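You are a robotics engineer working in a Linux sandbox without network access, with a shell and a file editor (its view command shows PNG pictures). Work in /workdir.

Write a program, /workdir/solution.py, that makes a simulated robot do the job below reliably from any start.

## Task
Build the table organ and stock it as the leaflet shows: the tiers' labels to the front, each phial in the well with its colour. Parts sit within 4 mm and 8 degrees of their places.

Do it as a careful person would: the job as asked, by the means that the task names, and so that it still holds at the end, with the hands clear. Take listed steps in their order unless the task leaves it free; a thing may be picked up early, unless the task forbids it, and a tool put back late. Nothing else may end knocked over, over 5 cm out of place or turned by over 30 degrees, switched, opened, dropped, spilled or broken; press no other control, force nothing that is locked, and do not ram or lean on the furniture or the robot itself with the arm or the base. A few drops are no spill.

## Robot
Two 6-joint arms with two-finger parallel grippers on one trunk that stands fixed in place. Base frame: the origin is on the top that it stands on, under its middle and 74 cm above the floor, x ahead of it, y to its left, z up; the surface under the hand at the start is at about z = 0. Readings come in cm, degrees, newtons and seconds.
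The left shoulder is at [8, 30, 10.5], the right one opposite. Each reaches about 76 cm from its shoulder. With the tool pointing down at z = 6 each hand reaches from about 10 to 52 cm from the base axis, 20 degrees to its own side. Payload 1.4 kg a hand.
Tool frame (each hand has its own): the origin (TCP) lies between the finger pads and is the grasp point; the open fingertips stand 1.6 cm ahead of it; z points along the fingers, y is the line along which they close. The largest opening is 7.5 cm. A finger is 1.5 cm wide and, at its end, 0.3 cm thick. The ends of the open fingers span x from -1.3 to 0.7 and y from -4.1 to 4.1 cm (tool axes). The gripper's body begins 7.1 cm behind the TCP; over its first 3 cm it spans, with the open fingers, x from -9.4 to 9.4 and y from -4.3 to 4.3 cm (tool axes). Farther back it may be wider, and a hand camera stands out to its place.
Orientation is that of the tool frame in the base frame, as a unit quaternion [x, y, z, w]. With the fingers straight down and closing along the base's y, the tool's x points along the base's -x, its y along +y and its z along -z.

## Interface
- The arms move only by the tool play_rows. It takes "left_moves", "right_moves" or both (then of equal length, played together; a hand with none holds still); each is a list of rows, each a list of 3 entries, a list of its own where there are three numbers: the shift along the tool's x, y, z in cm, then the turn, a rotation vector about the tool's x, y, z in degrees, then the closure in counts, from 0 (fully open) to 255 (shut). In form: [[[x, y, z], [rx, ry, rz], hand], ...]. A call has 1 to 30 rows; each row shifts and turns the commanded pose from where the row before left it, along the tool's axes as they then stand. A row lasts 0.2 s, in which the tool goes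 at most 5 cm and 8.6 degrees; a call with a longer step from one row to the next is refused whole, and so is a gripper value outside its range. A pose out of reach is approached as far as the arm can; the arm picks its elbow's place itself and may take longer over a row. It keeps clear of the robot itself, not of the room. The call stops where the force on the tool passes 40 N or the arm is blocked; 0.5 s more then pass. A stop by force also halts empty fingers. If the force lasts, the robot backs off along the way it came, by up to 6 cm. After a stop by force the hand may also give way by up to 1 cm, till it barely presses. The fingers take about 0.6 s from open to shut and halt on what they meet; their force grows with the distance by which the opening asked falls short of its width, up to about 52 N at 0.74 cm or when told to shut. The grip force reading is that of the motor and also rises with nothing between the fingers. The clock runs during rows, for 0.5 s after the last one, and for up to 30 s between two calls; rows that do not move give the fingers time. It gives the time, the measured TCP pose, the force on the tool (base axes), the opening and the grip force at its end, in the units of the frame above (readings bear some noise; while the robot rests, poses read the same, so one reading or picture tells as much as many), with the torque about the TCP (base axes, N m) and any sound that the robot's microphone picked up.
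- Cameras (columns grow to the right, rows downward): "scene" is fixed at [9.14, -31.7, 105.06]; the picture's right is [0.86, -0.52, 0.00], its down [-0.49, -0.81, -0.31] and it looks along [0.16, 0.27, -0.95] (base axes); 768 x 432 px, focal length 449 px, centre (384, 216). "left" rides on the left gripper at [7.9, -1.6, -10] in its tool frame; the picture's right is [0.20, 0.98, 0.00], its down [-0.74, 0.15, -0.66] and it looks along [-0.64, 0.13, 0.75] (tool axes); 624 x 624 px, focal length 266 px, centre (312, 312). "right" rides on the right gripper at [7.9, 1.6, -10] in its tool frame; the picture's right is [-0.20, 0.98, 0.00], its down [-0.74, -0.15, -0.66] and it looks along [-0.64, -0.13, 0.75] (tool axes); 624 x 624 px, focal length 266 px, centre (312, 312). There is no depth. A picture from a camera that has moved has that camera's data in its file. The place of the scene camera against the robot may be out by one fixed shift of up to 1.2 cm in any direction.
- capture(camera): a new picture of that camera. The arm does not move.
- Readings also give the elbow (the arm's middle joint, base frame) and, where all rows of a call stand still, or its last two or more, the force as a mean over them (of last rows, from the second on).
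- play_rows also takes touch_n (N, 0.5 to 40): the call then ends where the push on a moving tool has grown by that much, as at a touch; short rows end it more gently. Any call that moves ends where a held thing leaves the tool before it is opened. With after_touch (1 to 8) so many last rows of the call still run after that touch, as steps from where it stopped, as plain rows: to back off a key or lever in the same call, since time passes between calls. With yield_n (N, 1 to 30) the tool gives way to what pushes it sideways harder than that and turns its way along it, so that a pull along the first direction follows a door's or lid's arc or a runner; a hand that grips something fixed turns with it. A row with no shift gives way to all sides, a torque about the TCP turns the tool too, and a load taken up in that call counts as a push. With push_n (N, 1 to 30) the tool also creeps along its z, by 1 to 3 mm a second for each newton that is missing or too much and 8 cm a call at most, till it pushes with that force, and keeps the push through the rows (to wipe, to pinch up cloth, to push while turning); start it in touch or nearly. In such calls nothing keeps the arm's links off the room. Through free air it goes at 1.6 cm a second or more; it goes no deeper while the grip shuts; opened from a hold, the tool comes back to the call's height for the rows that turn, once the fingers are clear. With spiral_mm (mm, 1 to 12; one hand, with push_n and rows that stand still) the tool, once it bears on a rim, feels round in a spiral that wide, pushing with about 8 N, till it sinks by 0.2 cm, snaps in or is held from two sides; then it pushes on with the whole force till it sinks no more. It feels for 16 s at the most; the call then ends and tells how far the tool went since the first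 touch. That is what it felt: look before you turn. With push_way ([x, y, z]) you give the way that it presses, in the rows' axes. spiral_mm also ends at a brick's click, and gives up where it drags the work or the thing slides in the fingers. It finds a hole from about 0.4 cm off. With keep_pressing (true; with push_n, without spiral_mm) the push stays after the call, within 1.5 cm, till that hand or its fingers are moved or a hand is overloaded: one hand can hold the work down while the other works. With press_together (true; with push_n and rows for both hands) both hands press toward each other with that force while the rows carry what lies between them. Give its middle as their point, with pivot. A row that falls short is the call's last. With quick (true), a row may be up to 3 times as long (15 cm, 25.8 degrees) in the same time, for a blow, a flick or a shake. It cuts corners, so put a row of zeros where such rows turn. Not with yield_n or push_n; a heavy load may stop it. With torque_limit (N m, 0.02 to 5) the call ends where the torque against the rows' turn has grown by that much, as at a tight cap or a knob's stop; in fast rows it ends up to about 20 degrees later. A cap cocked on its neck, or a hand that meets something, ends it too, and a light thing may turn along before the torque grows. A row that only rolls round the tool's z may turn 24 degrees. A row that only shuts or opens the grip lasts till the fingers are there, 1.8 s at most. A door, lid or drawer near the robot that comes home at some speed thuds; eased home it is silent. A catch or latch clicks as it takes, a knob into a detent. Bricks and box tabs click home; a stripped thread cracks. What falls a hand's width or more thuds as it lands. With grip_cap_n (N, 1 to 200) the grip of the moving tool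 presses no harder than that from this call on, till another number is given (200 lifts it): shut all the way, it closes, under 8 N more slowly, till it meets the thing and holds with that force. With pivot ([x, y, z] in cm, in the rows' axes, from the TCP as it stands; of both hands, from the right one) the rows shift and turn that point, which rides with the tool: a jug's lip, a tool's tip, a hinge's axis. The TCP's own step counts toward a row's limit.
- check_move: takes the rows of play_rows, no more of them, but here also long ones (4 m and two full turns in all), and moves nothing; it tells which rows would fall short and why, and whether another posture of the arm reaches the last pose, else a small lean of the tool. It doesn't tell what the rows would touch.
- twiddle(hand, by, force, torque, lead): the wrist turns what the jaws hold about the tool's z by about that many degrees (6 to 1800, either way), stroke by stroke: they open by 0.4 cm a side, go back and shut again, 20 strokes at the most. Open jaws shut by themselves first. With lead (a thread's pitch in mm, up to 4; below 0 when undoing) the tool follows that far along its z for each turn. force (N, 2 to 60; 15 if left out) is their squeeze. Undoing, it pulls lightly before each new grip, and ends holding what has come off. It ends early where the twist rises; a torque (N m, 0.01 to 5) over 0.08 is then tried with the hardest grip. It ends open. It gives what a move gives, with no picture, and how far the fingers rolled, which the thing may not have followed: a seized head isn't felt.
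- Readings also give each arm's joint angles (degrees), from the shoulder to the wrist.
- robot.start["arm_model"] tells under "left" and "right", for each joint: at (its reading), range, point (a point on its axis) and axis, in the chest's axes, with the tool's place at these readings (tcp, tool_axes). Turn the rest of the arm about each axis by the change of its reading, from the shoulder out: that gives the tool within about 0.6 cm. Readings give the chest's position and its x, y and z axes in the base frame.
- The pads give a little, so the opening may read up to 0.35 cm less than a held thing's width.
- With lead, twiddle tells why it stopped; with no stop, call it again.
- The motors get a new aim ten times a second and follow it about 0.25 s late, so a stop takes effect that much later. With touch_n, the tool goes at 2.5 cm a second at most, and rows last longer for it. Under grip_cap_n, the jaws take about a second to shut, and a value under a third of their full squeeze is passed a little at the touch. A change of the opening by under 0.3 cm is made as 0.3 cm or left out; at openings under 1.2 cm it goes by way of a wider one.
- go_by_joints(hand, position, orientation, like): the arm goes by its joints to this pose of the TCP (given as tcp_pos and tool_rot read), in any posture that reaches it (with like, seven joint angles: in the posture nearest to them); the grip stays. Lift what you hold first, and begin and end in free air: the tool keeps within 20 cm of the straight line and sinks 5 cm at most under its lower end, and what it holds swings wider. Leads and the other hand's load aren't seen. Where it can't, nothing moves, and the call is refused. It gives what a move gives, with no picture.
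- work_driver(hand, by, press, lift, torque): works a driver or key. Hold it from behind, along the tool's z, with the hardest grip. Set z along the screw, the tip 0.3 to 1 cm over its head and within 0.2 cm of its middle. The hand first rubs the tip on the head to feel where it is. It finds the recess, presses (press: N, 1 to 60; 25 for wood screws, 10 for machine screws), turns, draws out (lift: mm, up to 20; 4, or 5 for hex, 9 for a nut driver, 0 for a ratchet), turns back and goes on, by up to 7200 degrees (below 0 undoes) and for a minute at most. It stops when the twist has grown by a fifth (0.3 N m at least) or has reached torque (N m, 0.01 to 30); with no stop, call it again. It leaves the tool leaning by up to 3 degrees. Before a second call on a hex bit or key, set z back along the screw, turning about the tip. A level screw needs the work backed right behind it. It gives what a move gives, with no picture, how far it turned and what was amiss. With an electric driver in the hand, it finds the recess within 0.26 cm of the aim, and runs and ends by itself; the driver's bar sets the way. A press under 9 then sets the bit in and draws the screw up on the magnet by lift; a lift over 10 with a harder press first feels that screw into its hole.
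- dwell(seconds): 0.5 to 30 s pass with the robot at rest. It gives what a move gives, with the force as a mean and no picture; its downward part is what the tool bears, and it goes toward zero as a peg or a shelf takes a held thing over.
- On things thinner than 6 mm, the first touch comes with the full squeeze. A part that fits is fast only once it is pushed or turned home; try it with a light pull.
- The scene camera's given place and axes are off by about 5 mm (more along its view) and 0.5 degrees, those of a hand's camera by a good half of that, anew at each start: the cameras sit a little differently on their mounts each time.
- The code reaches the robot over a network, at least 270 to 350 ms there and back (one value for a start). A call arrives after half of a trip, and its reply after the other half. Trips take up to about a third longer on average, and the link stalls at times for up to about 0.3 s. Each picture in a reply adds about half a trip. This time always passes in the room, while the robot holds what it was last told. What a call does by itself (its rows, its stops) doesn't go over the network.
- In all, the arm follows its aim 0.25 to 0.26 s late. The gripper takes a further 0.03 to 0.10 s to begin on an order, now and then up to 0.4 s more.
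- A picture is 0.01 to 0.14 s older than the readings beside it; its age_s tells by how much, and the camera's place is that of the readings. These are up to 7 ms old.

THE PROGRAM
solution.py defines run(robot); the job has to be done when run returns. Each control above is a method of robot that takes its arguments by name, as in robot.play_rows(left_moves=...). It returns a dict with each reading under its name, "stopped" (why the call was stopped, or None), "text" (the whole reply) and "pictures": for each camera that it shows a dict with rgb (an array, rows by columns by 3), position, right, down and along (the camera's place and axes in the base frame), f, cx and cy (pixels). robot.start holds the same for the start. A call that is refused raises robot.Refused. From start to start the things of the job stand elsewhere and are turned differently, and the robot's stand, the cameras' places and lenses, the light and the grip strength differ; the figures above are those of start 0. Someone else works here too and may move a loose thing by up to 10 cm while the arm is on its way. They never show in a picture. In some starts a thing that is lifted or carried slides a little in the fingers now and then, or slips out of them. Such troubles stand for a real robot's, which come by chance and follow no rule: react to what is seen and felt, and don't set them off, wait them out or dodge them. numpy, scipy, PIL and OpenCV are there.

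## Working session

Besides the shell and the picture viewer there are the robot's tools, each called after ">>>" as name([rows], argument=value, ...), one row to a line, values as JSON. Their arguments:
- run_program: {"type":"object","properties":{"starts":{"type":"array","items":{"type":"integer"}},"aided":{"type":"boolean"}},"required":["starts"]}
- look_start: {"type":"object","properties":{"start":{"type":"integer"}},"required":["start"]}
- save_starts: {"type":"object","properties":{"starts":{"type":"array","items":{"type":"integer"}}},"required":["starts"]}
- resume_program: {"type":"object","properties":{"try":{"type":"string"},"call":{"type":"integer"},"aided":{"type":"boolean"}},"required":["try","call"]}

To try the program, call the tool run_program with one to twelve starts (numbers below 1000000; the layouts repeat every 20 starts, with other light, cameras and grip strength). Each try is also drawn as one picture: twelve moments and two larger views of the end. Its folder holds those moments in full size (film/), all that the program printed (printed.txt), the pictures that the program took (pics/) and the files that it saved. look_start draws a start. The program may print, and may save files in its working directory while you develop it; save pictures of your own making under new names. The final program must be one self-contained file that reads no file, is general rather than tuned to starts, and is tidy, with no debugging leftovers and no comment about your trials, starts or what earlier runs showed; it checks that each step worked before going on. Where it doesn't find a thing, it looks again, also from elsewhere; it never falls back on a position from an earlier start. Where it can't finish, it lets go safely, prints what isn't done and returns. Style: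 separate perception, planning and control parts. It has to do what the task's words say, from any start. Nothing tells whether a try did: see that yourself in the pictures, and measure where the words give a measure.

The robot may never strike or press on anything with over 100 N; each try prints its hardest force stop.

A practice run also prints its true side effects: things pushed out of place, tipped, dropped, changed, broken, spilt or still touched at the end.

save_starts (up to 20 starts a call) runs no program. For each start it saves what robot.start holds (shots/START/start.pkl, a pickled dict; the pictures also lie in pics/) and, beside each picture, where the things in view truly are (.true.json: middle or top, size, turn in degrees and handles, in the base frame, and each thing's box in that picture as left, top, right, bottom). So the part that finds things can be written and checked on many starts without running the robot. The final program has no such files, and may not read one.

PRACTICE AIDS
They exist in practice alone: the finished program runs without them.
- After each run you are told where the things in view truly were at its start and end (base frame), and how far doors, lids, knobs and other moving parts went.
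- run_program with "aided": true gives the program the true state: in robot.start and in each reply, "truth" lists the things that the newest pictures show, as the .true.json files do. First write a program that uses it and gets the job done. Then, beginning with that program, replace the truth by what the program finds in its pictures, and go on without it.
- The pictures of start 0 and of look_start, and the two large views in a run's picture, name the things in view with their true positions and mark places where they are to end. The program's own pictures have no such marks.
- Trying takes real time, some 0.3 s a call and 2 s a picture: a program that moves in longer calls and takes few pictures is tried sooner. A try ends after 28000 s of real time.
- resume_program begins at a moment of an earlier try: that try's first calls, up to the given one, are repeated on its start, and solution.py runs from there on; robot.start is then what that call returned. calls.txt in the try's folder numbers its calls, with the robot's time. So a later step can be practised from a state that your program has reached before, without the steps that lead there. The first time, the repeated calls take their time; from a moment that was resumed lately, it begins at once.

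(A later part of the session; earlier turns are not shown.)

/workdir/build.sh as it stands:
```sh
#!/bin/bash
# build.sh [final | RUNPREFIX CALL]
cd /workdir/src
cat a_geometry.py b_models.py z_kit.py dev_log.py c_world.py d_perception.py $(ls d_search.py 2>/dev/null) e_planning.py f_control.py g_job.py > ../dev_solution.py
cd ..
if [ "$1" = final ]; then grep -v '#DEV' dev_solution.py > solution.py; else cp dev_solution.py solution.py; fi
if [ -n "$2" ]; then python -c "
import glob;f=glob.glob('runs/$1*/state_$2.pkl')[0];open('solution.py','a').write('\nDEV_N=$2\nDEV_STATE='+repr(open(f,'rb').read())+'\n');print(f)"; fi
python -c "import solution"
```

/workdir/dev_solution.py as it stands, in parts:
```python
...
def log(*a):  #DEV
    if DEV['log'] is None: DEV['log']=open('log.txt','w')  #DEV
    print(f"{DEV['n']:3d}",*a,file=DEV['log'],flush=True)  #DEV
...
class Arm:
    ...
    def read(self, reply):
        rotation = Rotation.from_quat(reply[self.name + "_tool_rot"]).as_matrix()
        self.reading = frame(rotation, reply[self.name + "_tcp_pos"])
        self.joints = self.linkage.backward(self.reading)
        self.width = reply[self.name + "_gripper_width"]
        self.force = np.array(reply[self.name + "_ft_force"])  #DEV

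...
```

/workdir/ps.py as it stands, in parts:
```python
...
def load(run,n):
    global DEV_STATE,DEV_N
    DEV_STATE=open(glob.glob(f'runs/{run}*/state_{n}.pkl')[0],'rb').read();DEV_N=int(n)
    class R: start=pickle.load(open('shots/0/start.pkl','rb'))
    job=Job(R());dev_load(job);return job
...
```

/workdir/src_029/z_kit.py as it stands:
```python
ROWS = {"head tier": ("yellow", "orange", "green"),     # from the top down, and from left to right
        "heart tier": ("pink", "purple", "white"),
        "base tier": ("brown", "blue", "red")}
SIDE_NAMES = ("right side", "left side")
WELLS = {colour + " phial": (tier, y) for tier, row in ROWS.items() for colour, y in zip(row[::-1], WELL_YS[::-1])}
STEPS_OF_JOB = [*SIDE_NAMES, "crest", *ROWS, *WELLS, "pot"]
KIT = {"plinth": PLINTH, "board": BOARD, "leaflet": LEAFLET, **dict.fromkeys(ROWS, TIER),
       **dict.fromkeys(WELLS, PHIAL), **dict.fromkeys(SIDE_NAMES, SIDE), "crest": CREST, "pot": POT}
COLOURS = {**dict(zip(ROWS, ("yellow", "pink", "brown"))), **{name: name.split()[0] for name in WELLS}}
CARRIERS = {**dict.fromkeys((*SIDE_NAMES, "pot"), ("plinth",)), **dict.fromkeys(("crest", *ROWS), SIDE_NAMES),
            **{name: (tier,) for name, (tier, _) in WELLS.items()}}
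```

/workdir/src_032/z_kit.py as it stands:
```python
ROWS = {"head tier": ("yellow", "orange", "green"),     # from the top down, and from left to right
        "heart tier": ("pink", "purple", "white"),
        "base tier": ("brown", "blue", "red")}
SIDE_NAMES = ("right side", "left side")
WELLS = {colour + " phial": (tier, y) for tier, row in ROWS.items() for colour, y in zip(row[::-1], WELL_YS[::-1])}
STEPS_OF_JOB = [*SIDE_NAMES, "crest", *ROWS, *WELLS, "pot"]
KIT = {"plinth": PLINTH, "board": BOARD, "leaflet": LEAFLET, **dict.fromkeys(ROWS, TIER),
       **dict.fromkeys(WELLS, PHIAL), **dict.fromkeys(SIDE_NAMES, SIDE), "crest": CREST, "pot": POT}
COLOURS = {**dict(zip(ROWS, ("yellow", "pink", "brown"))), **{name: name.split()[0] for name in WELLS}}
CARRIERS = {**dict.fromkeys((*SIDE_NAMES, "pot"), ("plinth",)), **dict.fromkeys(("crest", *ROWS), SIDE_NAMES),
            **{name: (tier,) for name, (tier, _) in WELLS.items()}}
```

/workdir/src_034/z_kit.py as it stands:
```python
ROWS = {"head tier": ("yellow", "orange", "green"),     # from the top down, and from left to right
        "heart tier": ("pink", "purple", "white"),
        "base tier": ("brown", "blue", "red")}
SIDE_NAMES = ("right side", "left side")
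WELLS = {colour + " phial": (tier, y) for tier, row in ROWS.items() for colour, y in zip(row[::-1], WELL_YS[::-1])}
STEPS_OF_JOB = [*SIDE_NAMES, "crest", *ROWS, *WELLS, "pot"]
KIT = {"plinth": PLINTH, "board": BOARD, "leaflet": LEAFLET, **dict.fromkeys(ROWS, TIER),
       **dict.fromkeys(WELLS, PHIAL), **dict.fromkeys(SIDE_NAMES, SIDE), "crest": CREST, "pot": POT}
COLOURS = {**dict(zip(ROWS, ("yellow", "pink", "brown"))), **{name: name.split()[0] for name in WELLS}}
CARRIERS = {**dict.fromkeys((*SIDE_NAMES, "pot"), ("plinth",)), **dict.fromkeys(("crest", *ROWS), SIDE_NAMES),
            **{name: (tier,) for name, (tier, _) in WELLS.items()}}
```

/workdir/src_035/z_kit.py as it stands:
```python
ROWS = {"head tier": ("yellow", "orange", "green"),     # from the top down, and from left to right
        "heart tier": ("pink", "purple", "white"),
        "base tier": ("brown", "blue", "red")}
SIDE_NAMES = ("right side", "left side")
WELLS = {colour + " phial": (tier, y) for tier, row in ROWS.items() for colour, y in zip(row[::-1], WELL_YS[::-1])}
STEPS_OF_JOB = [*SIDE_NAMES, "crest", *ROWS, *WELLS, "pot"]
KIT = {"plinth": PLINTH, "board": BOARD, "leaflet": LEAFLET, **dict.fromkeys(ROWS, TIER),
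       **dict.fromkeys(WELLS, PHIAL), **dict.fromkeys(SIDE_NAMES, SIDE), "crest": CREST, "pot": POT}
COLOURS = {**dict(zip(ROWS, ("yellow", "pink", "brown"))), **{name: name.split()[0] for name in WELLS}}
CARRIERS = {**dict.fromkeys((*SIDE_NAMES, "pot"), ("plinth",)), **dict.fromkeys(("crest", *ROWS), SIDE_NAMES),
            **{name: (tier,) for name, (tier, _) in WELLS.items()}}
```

```bash
cd /workdir && ls shots | tr '\n' ' '; df -h . | tail -1; du -sh runs shots; python - <<'E'
import cv2,glob,numpy as np
seen={}
for r in sorted(glob.glob('runs/*')):
    s=int(r.split('start')[-1])
    fs=[r+f'/pics/000_{c}.png' for c in('left','right','scene')]
    ims=[cv2.imread(f) for f in fs]
    if any(i is None for i in ims) or s in seen: continue
    seen[s]=[ (round(i.mean()),round((i.min(2)>235).mean()*100),round((i.max(2)>250).mean()*100)) for i in ims]
for s in sorted(seen,key=lambda s:seen[s][0][0]): print(s,s%20,seen[s])
E
```

```text
0 1 10 1000 1001 1002 1003 1004 1005 1006 1007 1008 1009 1010 1011 1012 1013 1014 1015 1016 1017 1018 1019 11 12 13 14 15 16 17 18 19 2 3 4 5 6 7 8 9 /dev/vda        252G   11G   71G  13% /
8.6G	runs
194M	shots
145 5 [(94, 0, 0), (108, 0, 9), (110, 0, 1)]
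71 11 [(95, 0, 0), (110, 6, 6), (136, 4, 2)]
1 1 [(97, 0, 1), (130, 9, 16), (118, 5, 7)]
0 0 [(97, 0, 1), (112, 8, 11), (114, 1, 0)]
100 0 [(97, 0, 0), (120, 8, 12), (116, 1, 2)]
110 10 [(101, 0, 0), (104, 5, 5), (95, 1, 1)]
68 8 [(103, 0, 0), (107, 3, 9), (166, 4, 8)]
91 11 [(104, 0, 1), (103, 0, 0), (118, 1, 5)]
147 7 [(104, 0, 0), (120, 1, 11), (138, 5, 18)]
77 17 [(105, 0, 0), (110, 0, 4), (122, 2, 9)]
106 6 [(106, 0, 0), (116, 6, 11), (114, 0, 0)]
138 18 [(106, 0, 2), (126, 2, 16), (150, 2, 8)]
45 5 [(107, 0, 0), (120, 3, 11), (135, 6, 14)]
133 13 [(107, 0, 0), (101, 0, 0), (143, 3, 3)]
96 16 [(108, 3, 4), (101, 0, 0), (105, 1, 2)]
21 1 [(109, 0, 0), (120, 6, 10), (139, 3, 17)]
37 17 [(109, 2, 7), (119, 0, 3), (146, 10, 10)]
28 8 [(110, 0, 0), (100, 0, 0), (122, 3, 6)]
47 7 [(111, 2, 8), (116, 0, 1), (112, 0, 0)]
87 7 [(111, 0, 0), (124, 1, 12), (133, 1, 10)]
126 6 [(114, 2, 3), (116, 9, 12), (103, 1, 1)]
154 14 [(114, 0, 0), (114, 8, 8), (136, 3, 14)]
43 3 [(115, 0, 0), (117, 2, 10), (124, 2, 4)]
62 2 [(115, 0, 1), (122, 10, 12), (125, 1, 1)]
31 11 [(116, 0, 1), (106, 0, 0), (128, 7, 8)]
83 3 [(116, 0, 0), (97, 0, 2), (128, 5, 7)]
25 5 [(120, 0, 2), (108, 0, 1), (109, 0, 0)]
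79 19 [(120, 0, 0), (98, 0, 0), (137, 2, 12)]
95 15 [(120, 1, 3), (104, 0, 5), (125, 1, 7)]
12 12 [(121, 2, 4), (113, 1, 6), (134, 2, 17)]
74 14 [(121, 0, 0), (112, 7, 10), (125, 3, 7)]
113 13 [(121, 1, 2), (107, 0, 2), (107, 0, 0)]
151 11 [(122, 0, 2), (137, 10, 19), (133, 2, 6)]
84 4 [(123, 1, 5), (101, 0, 0), (112, 2, 3)]
155 15 [(123, 2, 2), (123, 8, 12), (165, 6, 15)]
119 19 [(125, 1, 2), (116, 4, 11), (118, 1, 3)]
130 10 [(125, 4, 6), (104, 0, 0), (120, 0, 2)]
159 19 [(125, 0, 0), (126, 6, 9), (138, 2, 6)]
118 18 [(126, 3, 3), (114, 5, 12), (140, 3, 13)]
148 8 [(127, 0, 1), (119, 6, 8), (125, 1, 0)]
142 2 [(128, 0, 2), (109, 6, 7), (136, 3, 5)]
157 17 [(128, 7, 9), (121, 0, 3), (124, 2, 1)]
143 3 [(129, 1, 2), (111, 5, 9), (126, 4, 7)]
156 16 [(130, 3, 2), (114, 6, 8), (148, 4, 22)]
120 0 [(134, 2, 14), (103, 0, 2), (139, 4, 4)]
9 9 [(138, 6, 18), (105, 0, 2), (148, 8, 27)]
22 2 [(139, 1, 3), (113, 0, 3), (136, 1, 4)]
40 0 [(139, 1, 3), (111, 0, 9), (122, 2, 0)]
141 1 [(139, 4, 6), (127, 7, 13), (135, 4, 8)]
56 16 [(140, 1, 8), (129, 9, 13), (128, 3, 5)]
144 4 [(140, 1, 9), (122, 2, 12), (133, 6, 20)]
4 4 [(148, 6, 17), (133, 10, 16), (133, 3, 10)][ WARN:0@1.552] global loadsave.cpp:275 findDecoder imread_('runs/015_start40/pics/000_left.png'): can't open/read file: check file path/integrity
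[ WARN:0@1.552] global loadsave.cpp:275 findDecoder imread_('runs/015_start40/pics/000_right.png'): can't open/read file: check file path/integrity
[ WARN:0@1.552] global loadsave.cpp:275 findDecoder imread_('runs/015_start40/pics/000_scene.png'): can't open/read file: check file path/integrity
[ WARN:0@1.994] global loadsave.cpp:275 findDecoder imread_('runs/017_start40/pics/000_left.png'): can't open/read file: check file path/integrity
[ WARN:0@1.994] global loadsave.cpp:275 findDecoder imread_('runs/017_start40/pics/000_right.png'): can't open/read file: check file path/integrity
[ WARN:0@1.994] global loadsave.cpp:275 findDecoder imread_('runs/017_start40/pics/000_scene.png'): can't open/read file: check file path/integrity
[ WARN:0@1.994] global loadsave.cpp:275 findDecoder imread_('runs/018_start40/pics/000_left.png'): can't open/read file: check file path/integrity
[ WARN:0@1.994] global loadsave.cpp:275 findDecoder imread_('runs/018_start40/pics/000_right.png'): can't open/read file: check file path/integrity
[ WARN:0@1.994] global loadsave.cpp:275 findDecoder imread_('runs/018_start40/pics/000_scene.png'): can't open/read file: check file path/integrity
[ WARN:0@1.994] global loadsave.cpp:275 findDecoder imread_('runs/019_start40/pics/000_left.png'): can't open/read file: check file path/integrity
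[ WARN:0@1.994] global loadsave.cpp:275 findDecoder imread_('runs/019_start40/pics/000_right.png'): can't open/read file: check file path/integrity
[ WARN:0@1.994] global loadsave.cpp:275 findDecoder imread_('runs/019_start40/pics/000_scene.png'): can't open/read file: check file path/integrity
[ WARN:0@1.994] global loadsave.cpp:275 findDecoder imread_('runs/020_start40/pics/000_left.png'): can't open/read file: check file path/integrity
[ WARN:0@1.994] global loadsave.cpp:275 findDecoder imread_('runs/020_start40/pics/000_right.png'): can't open/read file: check file path/integrity
[ WARN:0@1.994] global loadsave.cpp:275 findDecoder imread_('runs/020_start40/pics/000_scene.png'): can't open/read file: check file path/integrity
[ WARN:0@2.610] global loadsave.cpp:275 findDecoder imread_('runs/022_start77/pics/000_left.png'): can't open/read file: check file path/integrity
[ WARN:0@2.610] global loadsave.cpp:275 findDecoder imread_('runs/022_start77/pics/000_right.png'): can't open/read file: check file path/integrity
[ WARN:0@2.610] global loadsave.cpp:275 findDecoder imread_('runs/022_start77/pics/000_scene.png'): can't open/read file: check file path/integrity
[ WARN:0@3.138] global loadsave.cpp:275 findDecoder imread_('runs/024_start95/pics/000_left.png'): can't open/read file: check file path/integrity
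[ WARN:0@3.138] global loadsave.cpp:275 findDecoder imread_('runs/024_start95/pics/000_right.png'): can't open/read file: check file path/integrity
[ WARN:0@3.138] global loadsave.cpp:275 findDecoder imread_('runs/024_start95/pics/000_scene.png'): can't open/read file: check file path/integrity
[ WARN:0@4.185] global loadsave.cpp:275 findDecoder imread_('runs/027_start141/pics/000_left.png'): can't open/read file: check file path/integrity
[ WARN:0@4.185] global loadsave.cpp:275 findDecoder imread_('runs/027_start141/pics/000_right.png'): can't open/read file: check file path/integrity
[ WARN:0@4.185] global loadsave.cpp:275 findDecoder imread_('runs/027_start141/pics/000_scene.png'): can't open/read file: check file path/integrity
[ WARN:0@4.185] global loadsave.cpp:275 findDecoder imread_('runs/028_start141/pics/000_left.png'): can't open/read file: check file path/integrity
[ WARN:0@4.185] global loadsave.cpp:275 findDecoder imread_('runs/028_start141/pics/000_right.png'): can't open/read file: check file path/integrity
[ WARN:0@4.185] global loadsave.cpp:275 findDecoder imread_('runs/028_start141/pics/000_scene.png'): can't open/read file: check file path/integrity
[ WARN:0@4.185] global loadsave.cpp:275 findDecoder imread_('runs/029_start141/pics/000_left.png'): can't open/read file: check file path/integrity
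[ WARN:0@4.185] global loadsave.cpp:275 findDecoder imread_('runs/029_start141/pics/000_right.png'): can't open/read file: check file path/integrity
[ WARN:0@4.186] global loadsave.cpp:275 findDecoder imread_('runs/029_start141/pics/000_scene.png'): can't open/read file: check file path/integrity
[ WARN:0@4.358] global loadsave.cpp:275 findDecoder imread_('runs/031_start71/pics/000_left.png'): can't open/read file: check file path/integrity
[ WARN:0@4.358] global loadsave.cpp:275 findDecoder imread_('runs/031_start71/pics/000_right.png'): can't open/read file: check file path/integrity
[ WARN:0@4.358] global loadsave.cpp:275 findDecoder imread_('runs/031_start71/pics/000_scene.png'): can't open/read file: check file path/integrity
[ WARN:0@4.536] global loadsave.cpp:275 findDecoder imread_('runs/033_start22/pics/000_left.png'): can't open/read file: check file path/integrity
[ WARN:0@4.536] global loadsave.cpp:275 findDecoder imread_('runs/033_start22/pics/000_right.png'): can't open/read file: check file path/integrity
[ WARN:0@4.536] global loadsave.cpp:275 findDecoder imread_('runs/033_start22/pics/000_scene.png'): can't open/read file: check file path/integrity
```

```bash
cd /workdir && python - <<'E' 2>/dev/null
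import cv2,glob,numpy as np
fs=['runs/036_start159/pics/000_scene.png']+[f'shots/{s}/pics/000_scene.png' for s in range(1000,1020)]+['runs/036_start155/pics/000_scene.png','runs/036_start156/pics/000_scene.png','runs/035_start148/pics/000_scene.png']
ims=[cv2.resize(cv2.imread(f)[20:420,200:700],None,fx=.52,fy=.52,interpolation=cv2.INTER_AREA) for f in fs]
for f,im in zip(fs,ims): cv2.putText(im,f.split('/')[1][-4:],(3,18),0,.6,(0,255,255),2)
cv2.imwrite('v/a.png',np.vstack([np.hstack(ims[i:i+6]) for i in range(0,24,6)]))
E
cat an.py | head -40; cat runs/036_start159/pics/018_left.json
```

```text
import pickle,numpy as np,sys
np.set_printoptions(suppress=True,precision=2,linewidth=250)
def loadall(p):
    f=open(p,'rb');C={}
    while 1:
        try: c=pickle.load(f);C[c['n']]=c
        except EOFError: return C
{"position": [17.44, 16.43, 29.48], "right": [0.1486, 0.9865, -0.0686], "down": [0.4628, -0.0081, 0.8865], "along": [0.8739, -0.1635, -0.4577], "f": 266.4, "cx": 312.0, "cy": 312.0, "age_s": 0.026}
```

View /workdir/v/a.png

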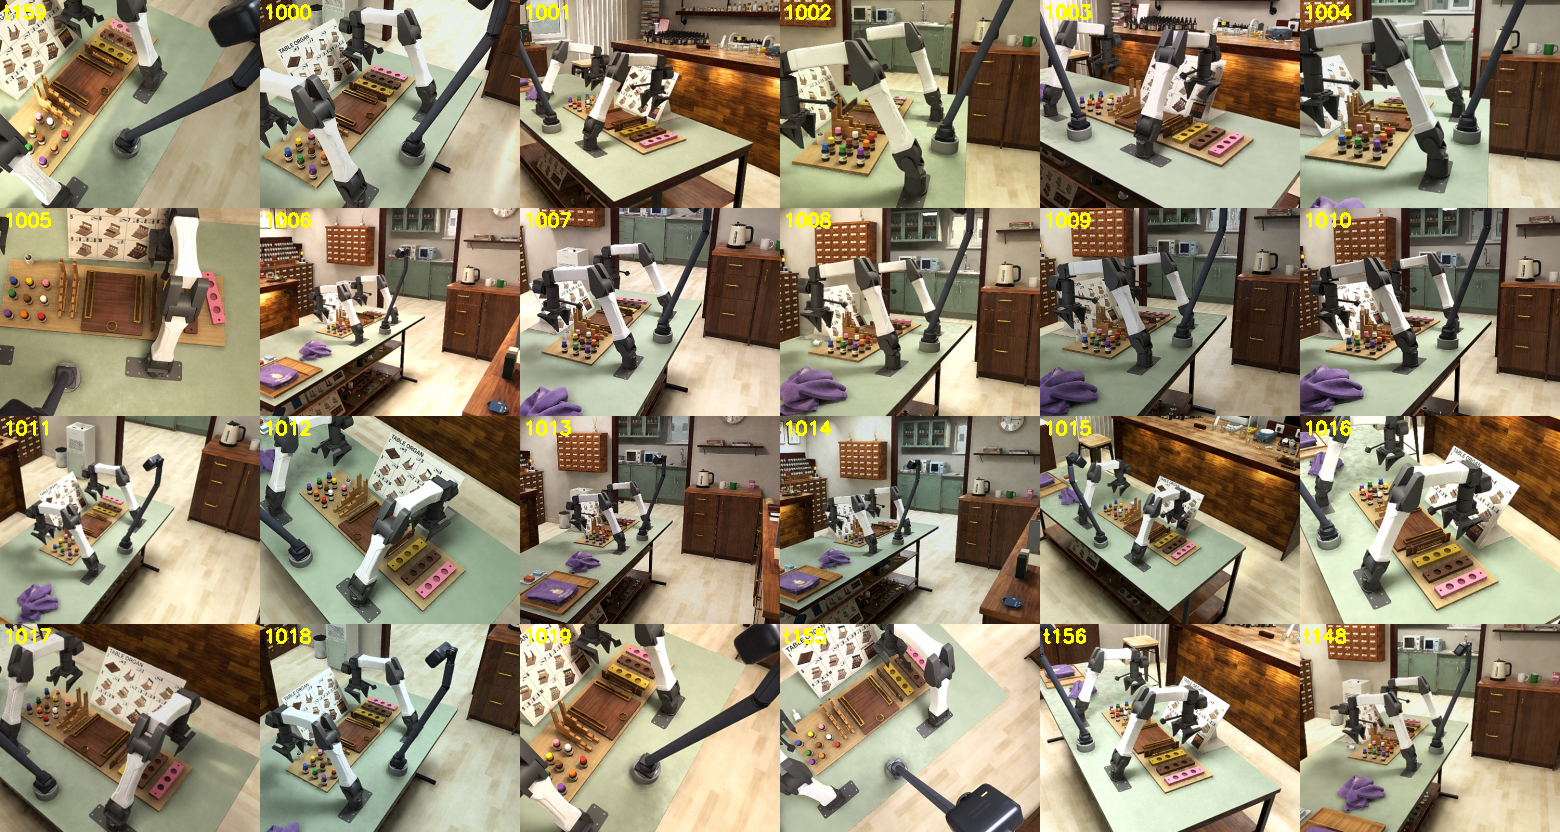

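>>> save_starts(starts=[1020,1021,1022,1023,1024,1025,1026,1027,1028,1029,1030,1031,1032,1033,1034,1035,1036,1037,1038,1039])

```text
shots/1020: start.pkl, pics/000_scene.true.json, pics/000_right.true.json, pics/000_left.true.json
shots/1021: start.pkl, pics/000_scene.true.json, pics/000_right.true.json, pics/000_left.true.json
shots/1022: start.pkl, pics/000_scene.true.json, pics/000_right.true.json, pics/000_left.true.json
shots/1023: start.pkl, pics/000_scene.true.json, pics/000_right.true.json, pics/000_left.true.json
shots/1024: start.pkl, pics/000_scene.true.json, pics/000_right.true.json, pics/000_left.true.json
shots/1025: start.pkl, pics/000_scene.true.json, pics/000_right.true.json, pics/000_left.true.json
shots/1026: start.pkl, pics/000_scene.true.json, pics/000_right.true.json, pics/000_left.true.json
shots/1027: start.pkl, pics/000_scene.true.json, pics/000_right.true.json, pics/000_left.true.json
shots/1028: start.pkl, pics/000_scene.true.json, pics/000_right.true.json, pics/000_left.true.json
shots/1029: start.pkl, pics/000_scene.true.json, pics/000_right.true.json, pics/000_left.true.json
shots/1030: start.pkl, pics/000_scene.true.json, pics/000_right.true.json, pics/000_left.true.json
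shots/1031: start.pkl, pics/000_scene.true.json, pics/000_right.true.json, pics/000_left.true.json
shots/1032: start.pkl, pics/000_scene.true.json, pics/000_right.true.json, pics/000_left.true.json
shots/1033: start.pkl, pics/000_scene.true.json, pics/000_right.true.json, pics/000_left.true.json
shots/1034: start.pkl, pics/000_scene.true.json, pics/000_right.true.json, pics/000_left.true.json
shots/1035: start.pkl, pics/000_scene.true.json, pics/000_right.true.json, pics/000_left.true.json
shots/1036: start.pkl, pics/000_scene.true.json, pics/000_right.true.json, pics/000_left.true.json
shots/1037: start.pkl, pics/000_scene.true.json, pics/000_right.true.json, pics/000_left.true.json
shots/1038: start.pkl, pics/000_scene.true.json, pics/000_right.true.json, pics/000_left.true.json
shots/1039: start.pkl, pics/000_scene.true.json, pics/000_right.true.json, pics/000_left.true.json
```

>>> save_starts(starts=[1040,1041,1042,1043,1044,1045,1046,1047,1048,1049,1050,1051,1052,1053,1054,1055,1056,1057,1058,1059])

```text
shots/1040: start.pkl, pics/000_scene.true.json, pics/000_right.true.json, pics/000_left.true.json
shots/1041: start.pkl, pics/000_scene.true.json, pics/000_right.true.json, pics/000_left.true.json
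shots/1042: start.pkl, pics/000_scene.true.json, pics/000_right.true.json, pics/000_left.true.json
shots/1043: start.pkl, pics/000_scene.true.json, pics/000_right.true.json, pics/000_left.true.json
shots/1044: start.pkl, pics/000_scene.true.json, pics/000_right.true.json, pics/000_left.true.json
shots/1045: start.pkl, pics/000_scene.true.json, pics/000_right.true.json, pics/000_left.true.json
shots/1046: start.pkl, pics/000_scene.true.json, pics/000_right.true.json, pics/000_left.true.json
shots/1047: start.pkl, pics/000_scene.true.json, pics/000_right.true.json, pics/000_left.true.json
shots/1048: start.pkl, pics/000_scene.true.json, pics/000_right.true.json, pics/000_left.true.json
shots/1049: start.pkl, pics/000_scene.true.json, pics/000_right.true.json, pics/000_left.true.json
shots/1050: start.pkl, pics/000_scene.true.json, pics/000_right.true.json, pics/000_left.true.json
shots/1051: start.pkl, pics/000_scene.true.json, pics/000_right.true.json, pics/000_left.true.json
shots/1052: start.pkl, pics/000_scene.true.json, pics/000_right.true.json, pics/000_left.true.json
shots/1053: start.pkl, pics/000_scene.true.json, pics/000_right.true.json, pics/000_left.true.json
shots/1054: start.pkl, pics/000_scene.true.json, pics/000_right.true.json, pics/000_left.true.json
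shots/1055: start.pkl, pics/000_scene.true.json, pics/000_right.true.json, pics/000_left.true.json
shots/1056: start.pkl, pics/000_scene.true.json, pics/000_right.true.json, pics/000_left.true.json
shots/1057: start.pkl, pics/000_scene.true.json, pics/000_right.true.json, pics/000_left.true.json
shots/1058: start.pkl, pics/000_scene.true.json, pics/000_right.true.json, pics/000_left.true.json
shots/1059: start.pkl, pics/000_scene.true.json, pics/000_right.true.json, pics/000_left.true.json
```

>>> save_starts(starts=[1060,1061,1062,1063,1064,1065,1066,1067,1068,1069,1070,1071,1072,1073,1074,1075,1076,1077,1078,1079])

```text
shots/1060: start.pkl, pics/000_scene.true.json, pics/000_right.true.json, pics/000_left.true.json
shots/1061: start.pkl, pics/000_scene.true.json, pics/000_right.true.json, pics/000_left.true.json
shots/1062: start.pkl, pics/000_scene.true.json, pics/000_right.true.json, pics/000_left.true.json
shots/1063: start.pkl, pics/000_scene.true.json, pics/000_right.true.json, pics/000_left.true.json
shots/1064: start.pkl, pics/000_scene.true.json, pics/000_right.true.json, pics/000_left.true.json
shots/1065: start.pkl, pics/000_scene.true.json, pics/000_right.true.json, pics/000_left.true.json
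shots/1066: start.pkl, pics/000_scene.true.json, pics/000_right.true.json, pics/000_left.true.json
shots/1067: start.pkl, pics/000_scene.true.json, pics/000_right.true.json, pics/000_left.true.json
shots/1068: start.pkl, pics/000_scene.true.json, pics/000_right.true.json, pics/000_left.true.json
shots/1069: start.pkl, pics/000_scene.true.json, pics/000_right.true.json, pics/000_left.true.json
shots/1070: start.pkl, pics/000_scene.true.json, pics/000_right.true.json, pics/000_left.true.json
shots/1071: start.pkl, pics/000_scene.true.json, pics/000_right.true.json, pics/000_left.true.json
shots/1072: start.pkl, pics/000_scene.true.json, pics/000_right.true.json, pics/000_left.true.json
shots/1073: start.pkl, pics/000_scene.true.json, pics/000_right.true.json, pics/000_left.true.json
shots/1074: start.pkl, pics/000_scene.true.json, pics/000_right.true.json, pics/000_left.true.json
shots/1075: start.pkl, pics/000_scene.true.json, pics/000_right.true.json, pics/000_left.true.json
shots/1076: start.pkl, pics/000_scene.true.json, pics/000_right.true.json, pics/000_left.true.json
shots/1077: start.pkl, pics/000_scene.true.json, pics/000_right.true.json, pics/000_left.true.json
shots/1078: start.pkl, pics/000_scene.true.json, pics/000_right.true.json, pics/000_left.true.json
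shots/1079: start.pkl, pics/000_scene.true.json, pics/000_right.true.json, pics/000_left.true.json
```

>>> save_starts(starts=[1080,1081,1082,1083,1084,1085,1086,1087,1088,1089,1090,1091,1092,1093,1094,1095,1096,1097,1098,1099])

```text
shots/1080: start.pkl, pics/000_scene.true.json, pics/000_right.true.json, pics/000_left.true.json
shots/1081: start.pkl, pics/000_scene.true.json, pics/000_right.true.json, pics/000_left.true.json
shots/1082: start.pkl, pics/000_scene.true.json, pics/000_right.true.json, pics/000_left.true.json
shots/1083: start.pkl, pics/000_scene.true.json, pics/000_right.true.json, pics/000_left.true.json
shots/1084: start.pkl, pics/000_scene.true.json, pics/000_right.true.json, pics/000_left.true.json
shots/1085: start.pkl, pics/000_scene.true.json, pics/000_right.true.json, pics/000_left.true.json
shots/1086: start.pkl, pics/000_scene.true.json, pics/000_right.true.json, pics/000_left.true.json
shots/1087: start.pkl, pics/000_scene.true.json, pics/000_right.true.json, pics/000_left.true.json
shots/1088: start.pkl, pics/000_scene.true.json, pics/000_right.true.json, pics/000_left.true.json
shots/1089: start.pkl, pics/000_scene.true.json, pics/000_right.true.json, pics/000_left.true.json
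shots/1090: start.pkl, pics/000_scene.true.json, pics/000_right.true.json, pics/000_left.true.json
shots/1091: start.pkl, pics/000_scene.true.json, pics/000_right.true.json, pics/000_left.true.json
shots/1092: start.pkl, pics/000_scene.true.json, pics/000_right.true.json, pics/000_left.true.json
shots/1093: start.pkl, pics/000_scene.true.json, pics/000_right.true.json, pics/000_left.true.json
shots/1094: start.pkl, pics/000_scene.true.json, pics/000_right.true.json, pics/000_left.true.json
shots/1095: start.pkl, pics/000_scene.true.json, pics/000_right.true.json, pics/000_left.true.json
shots/1096: start.pkl, pics/000_scene.true.json, pics/000_right.true.json, pics/000_left.true.json
shots/1097: start.pkl, pics/000_scene.true.json, pics/000_right.true.json, pics/000_left.true.json
shots/1098: start.pkl, pics/000_scene.true.json, pics/000_right.true.json, pics/000_left.true.json
shots/1099: start.pkl, pics/000_scene.true.json, pics/000_right.true.json, pics/000_left.true.json
```

```bash
cd /workdir && cat > sun.py <<'E'
# ranks starts by how bright the table top is in the scene picture
import cv2,glob,json,os,sys,numpy as np
def top(d):
    im=cv2.imread(d+'/000_scene.png');c=json.load(open(d+'/000_scene.json'))
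    y,x=np.meshgrid(np.arange(55,-65,-.5),np.arange(62,8,-.5));P=np.stack([x,y,0*x+.6],-1)-c['position']
    z=P@c['along'];u=c['cx']+c['f']*(P@c['right'])/z;v=c['cy']+c['f']*(P@c['down'])/z
    return cv2.remap(im,u.astype('f4'),v.astype('f4'),1),im
D={}
for d in sorted(glob.glob('runs/*/pics'))+sorted(glob.glob('shots/*/pics')):
    if os.path.exists(d+'/000_scene.png'): D[int(d.split('/')[1].split('start')[-1])]=d
R=[]
for s,d in D.items():
    t,im=top(d);f=t.astype(float)+10;green=(f[...,1]>f[...,2]*.97)&(f[...,1]>f[...,0]*1.07)&(f[...,1]>70)
    g=f.mean(2)[green]
    if len(g)<200: continue
    R.append((np.percentile(g,95)/np.percentile(g,30),np.percentile(g,95),s,t))
R.sort(key=lambda r:-r[0])
print([(s,round(a,2),int(b)) for a,b,s,_ in R[:40]],len(R))
ims=[]
for a,b,s,t in R[:36]:
    t=t.copy();cv2.putText(t,str(s),(3,14),0,.5,(0,255,255),2);ims.append(t)
cv2.imwrite('v/a.png',np.vstack([np.hstack(ims[i:i+6]) for i in range(0,36,6)]))
E
python sun.py
```

```text
[(1067, np.float64(2.06), 258), (1019, np.float64(1.7), 253), (7, np.float64(1.68), 172), (119, np.float64(1.66), 250), (19, np.float64(1.63), 211), (1061, np.float64(1.62), 230), (126, np.float64(1.59), 216), (5, np.float64(1.59), 205), (1055, np.float64(1.59), 205), (138, np.float64(1.58), 251), (1029, np.float64(1.58), 232), (47, np.float64(1.57), 179), (96, np.float64(1.55), 224), (142, np.float64(1.55), 211), (1040, np.float64(1.54), 203), (1010, np.float64(1.54), 230), (1011, np.float64(1.53), 224), (1018, np.float64(1.53), 205), (1098, np.float64(1.53), 219), (1088, np.float64(1.52), 236), (1035, np.float64(1.51), 201), (62, np.float64(1.51), 190), (1037, np.float64(1.51), 203), (1070, np.float64(1.5), 220), (118, np.float64(1.5), 218), (1048, np.float64(1.5), 237), (1060, np.float64(1.5), 201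), (1046, np.float64(1.49), 221), (1072, np.float64(1.49), 201), (1050, np.float64(1.48), 213), (1, np.float64(1.47), 199), (1030, np.float64(1.47), 225), (15, np.float64(1.47), 246), (120, np.float64(1.47), 222), (28, np.float64(1.46), 234), (1084, np.float64(1.46), 246), (1013, np.float64(1.46), 211), (145, np.float64(1.45), 181), (11, np.float64(1.45), 211), (1099, np.float64(1.45), 178)] 167
```

View /workdir/v/a.png

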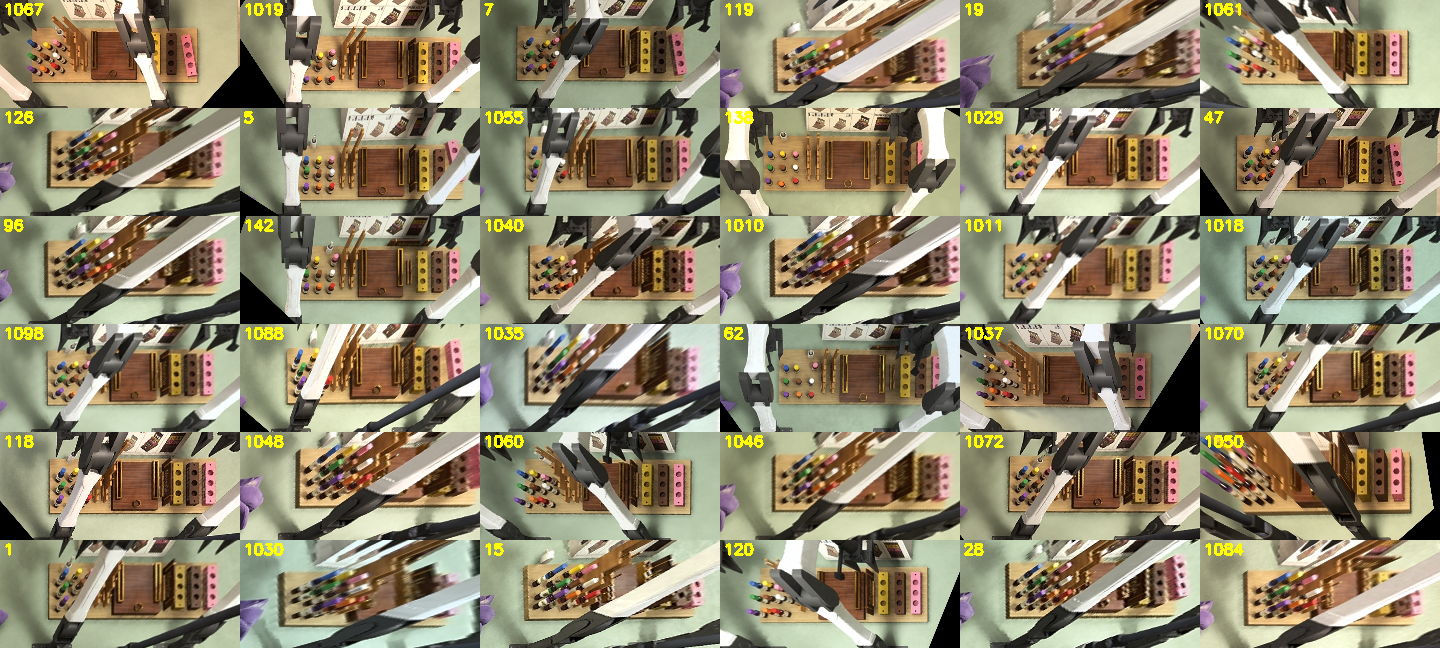

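```bash
cd /workdir && python - <<'E'
src=open('sun.py').read().split('R=[]')[0];exec(src)
R=[];Q=[]
for s,d in D.items():
    t,im=top(d);f=t.astype(float)[10:100,20:220]
    hot=(f[...,1]>205)&(f[...,1]-f[...,0]>28)
    R.append((hot.mean(),s,t))
    for c in('left','right'):
        h=cv2.imread(d+f'/000_{c}.png');c_=h[:330].reshape(-1,3).astype(float)
        g=cv2.cvtColor(h,cv2.COLOR_BGR2GRAY).astype('f4');hp=abs(g-cv2.medianBlur(g,3))
        lap=cv2.GaussianBlur(g,(0,0),.8)-cv2.GaussianBlur(g,(0,0),1.6);lap2=cv2.GaussianBlur(g,(0,0),2)-cv2.GaussianBlur(g,(0,0),4)
        fing=h[500:600,200:420].reshape(-1,3).astype(float).mean(0)+5
        Q.append((s,c[0],np.log(fing[2]/fing[1]),np.log(fing[0]/fing[1]),fing.mean(),hp[500:600,200:420].mean(),np.percentile(abs(lap),99)/np.percentile(abs(lap2),99)))
R.sort(key=lambda r:-r[0])
print([(s,round(float(a),2)) for a,s,_ in R[:24]],len(R))
for k,n in zip(range(2,7),('red','blue','level','grain','sharp')):
    q=sorted(Q,key=lambda x:x[k]);print(n,'median',round(float(q[len(q)//2][k]),2),'low',[(f'{x[0]}{x[1]}',round(float(x[k]),2)) for x in q[:6]],'high',[(f'{x[0]}{x[1]}',round(float(x[k]),2)) for x in q[-6:]])
ims=[]
for a,s,t in R[:24]:
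    t=t.copy();cv2.putText(t,str(s),(3,14),0,.5,(0,255,255),2);ims.append(t)
cv2.imwrite('v/a.png',np.vstack([np.hstack(ims[i:i+6]) for i in range(0,24,6)]))
E
```

```text
[(1034, 0.36), (1077, 0.25), (9, 0.24), (1028, 0.24), (1016, 0.24), (144, 0.24), (1049, 0.23), (1068, 0.23), (18, 0.21), (147, 0.21), (1002, 0.2), (12, 0.2), (21, 0.2), (1033, 0.2), (159, 0.19), (74, 0.19), (1057, 0.18), (1006, 0.18), (1084, 0.18), (1041, 0.18), (154, 0.18), (1064, 0.17), (141, 0.17), (4, 0.17)] 167
red median 0.11 low [('1000r', -0.02), ('133l', -0.01), ('71l', -0.0), ('1088l', 0.01), ('14l', 0.01), ('7l', 0.02)] high [('1093r', 0.2), ('1044l', 0.2), ('1041l', 0.2), ('1027r', 0.21), ('9r', 0.22), ('1010r', 0.36)]
blue median -0.12 low [('1010r', -0.25), ('1093r', -0.23), ('138r', -0.23), ('1046r', -0.23), ('1023r', -0.22), ('1034r', -0.22)] high [('1092l', -0.02), ('71l', -0.02), ('1074l', -0.01), ('1003l', -0.01), ('14l', -0.01), ('83l', 0.01)]
level median 53.27 low [('7r', 33.5), ('96r', 34.93), ('1005r', 35.14), ('1046r', 35.46), ('10r', 35.78), ('1091r', 35.99)] high [('1082l', 77.21), ('1066l', 77.75), ('1052l', 79.02), ('1078l', 79.72), ('1035l', 82.44), ('1040l', 85.04)]
grain median 1.19 low [('1092l', 0.44), ('1006l', 0.44), ('14l', 0.45), ('71l', 0.45), ('1022l', 0.45), ('7l', 0.49)] high [('1028r', 2.58), ('6r', 2.6), ('1004r', 2.62), ('1077r', 2.72), ('1028l', 2.87), ('118r', 2.88)]
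sharp median 0.79 low [('1034l', 0.57), ('31r', 0.57), ('14l', 0.58), ('1015r', 0.58), ('1039l', 0.58), ('1082l', 0.58)] high [('1096l', 0.95), ('156l', 0.95), ('1028l', 0.96), ('1088l', 0.96), ('1050r', 0.96), ('1010r', 1.0)]
```

View /workdir/v/a.png

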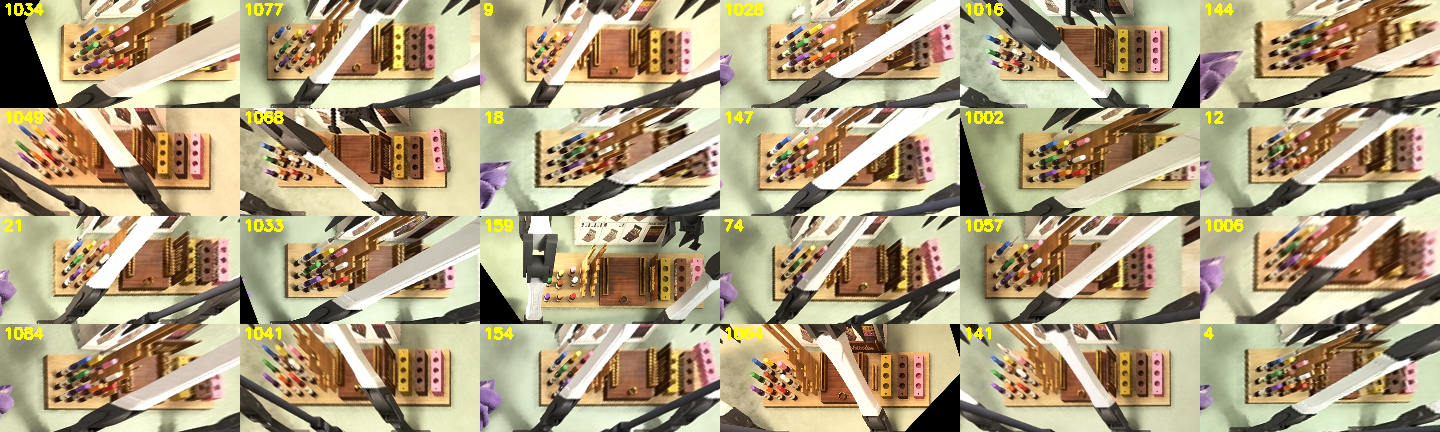

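```bash
cd /workdir && ./build.sh
```

```text
(no output)
```

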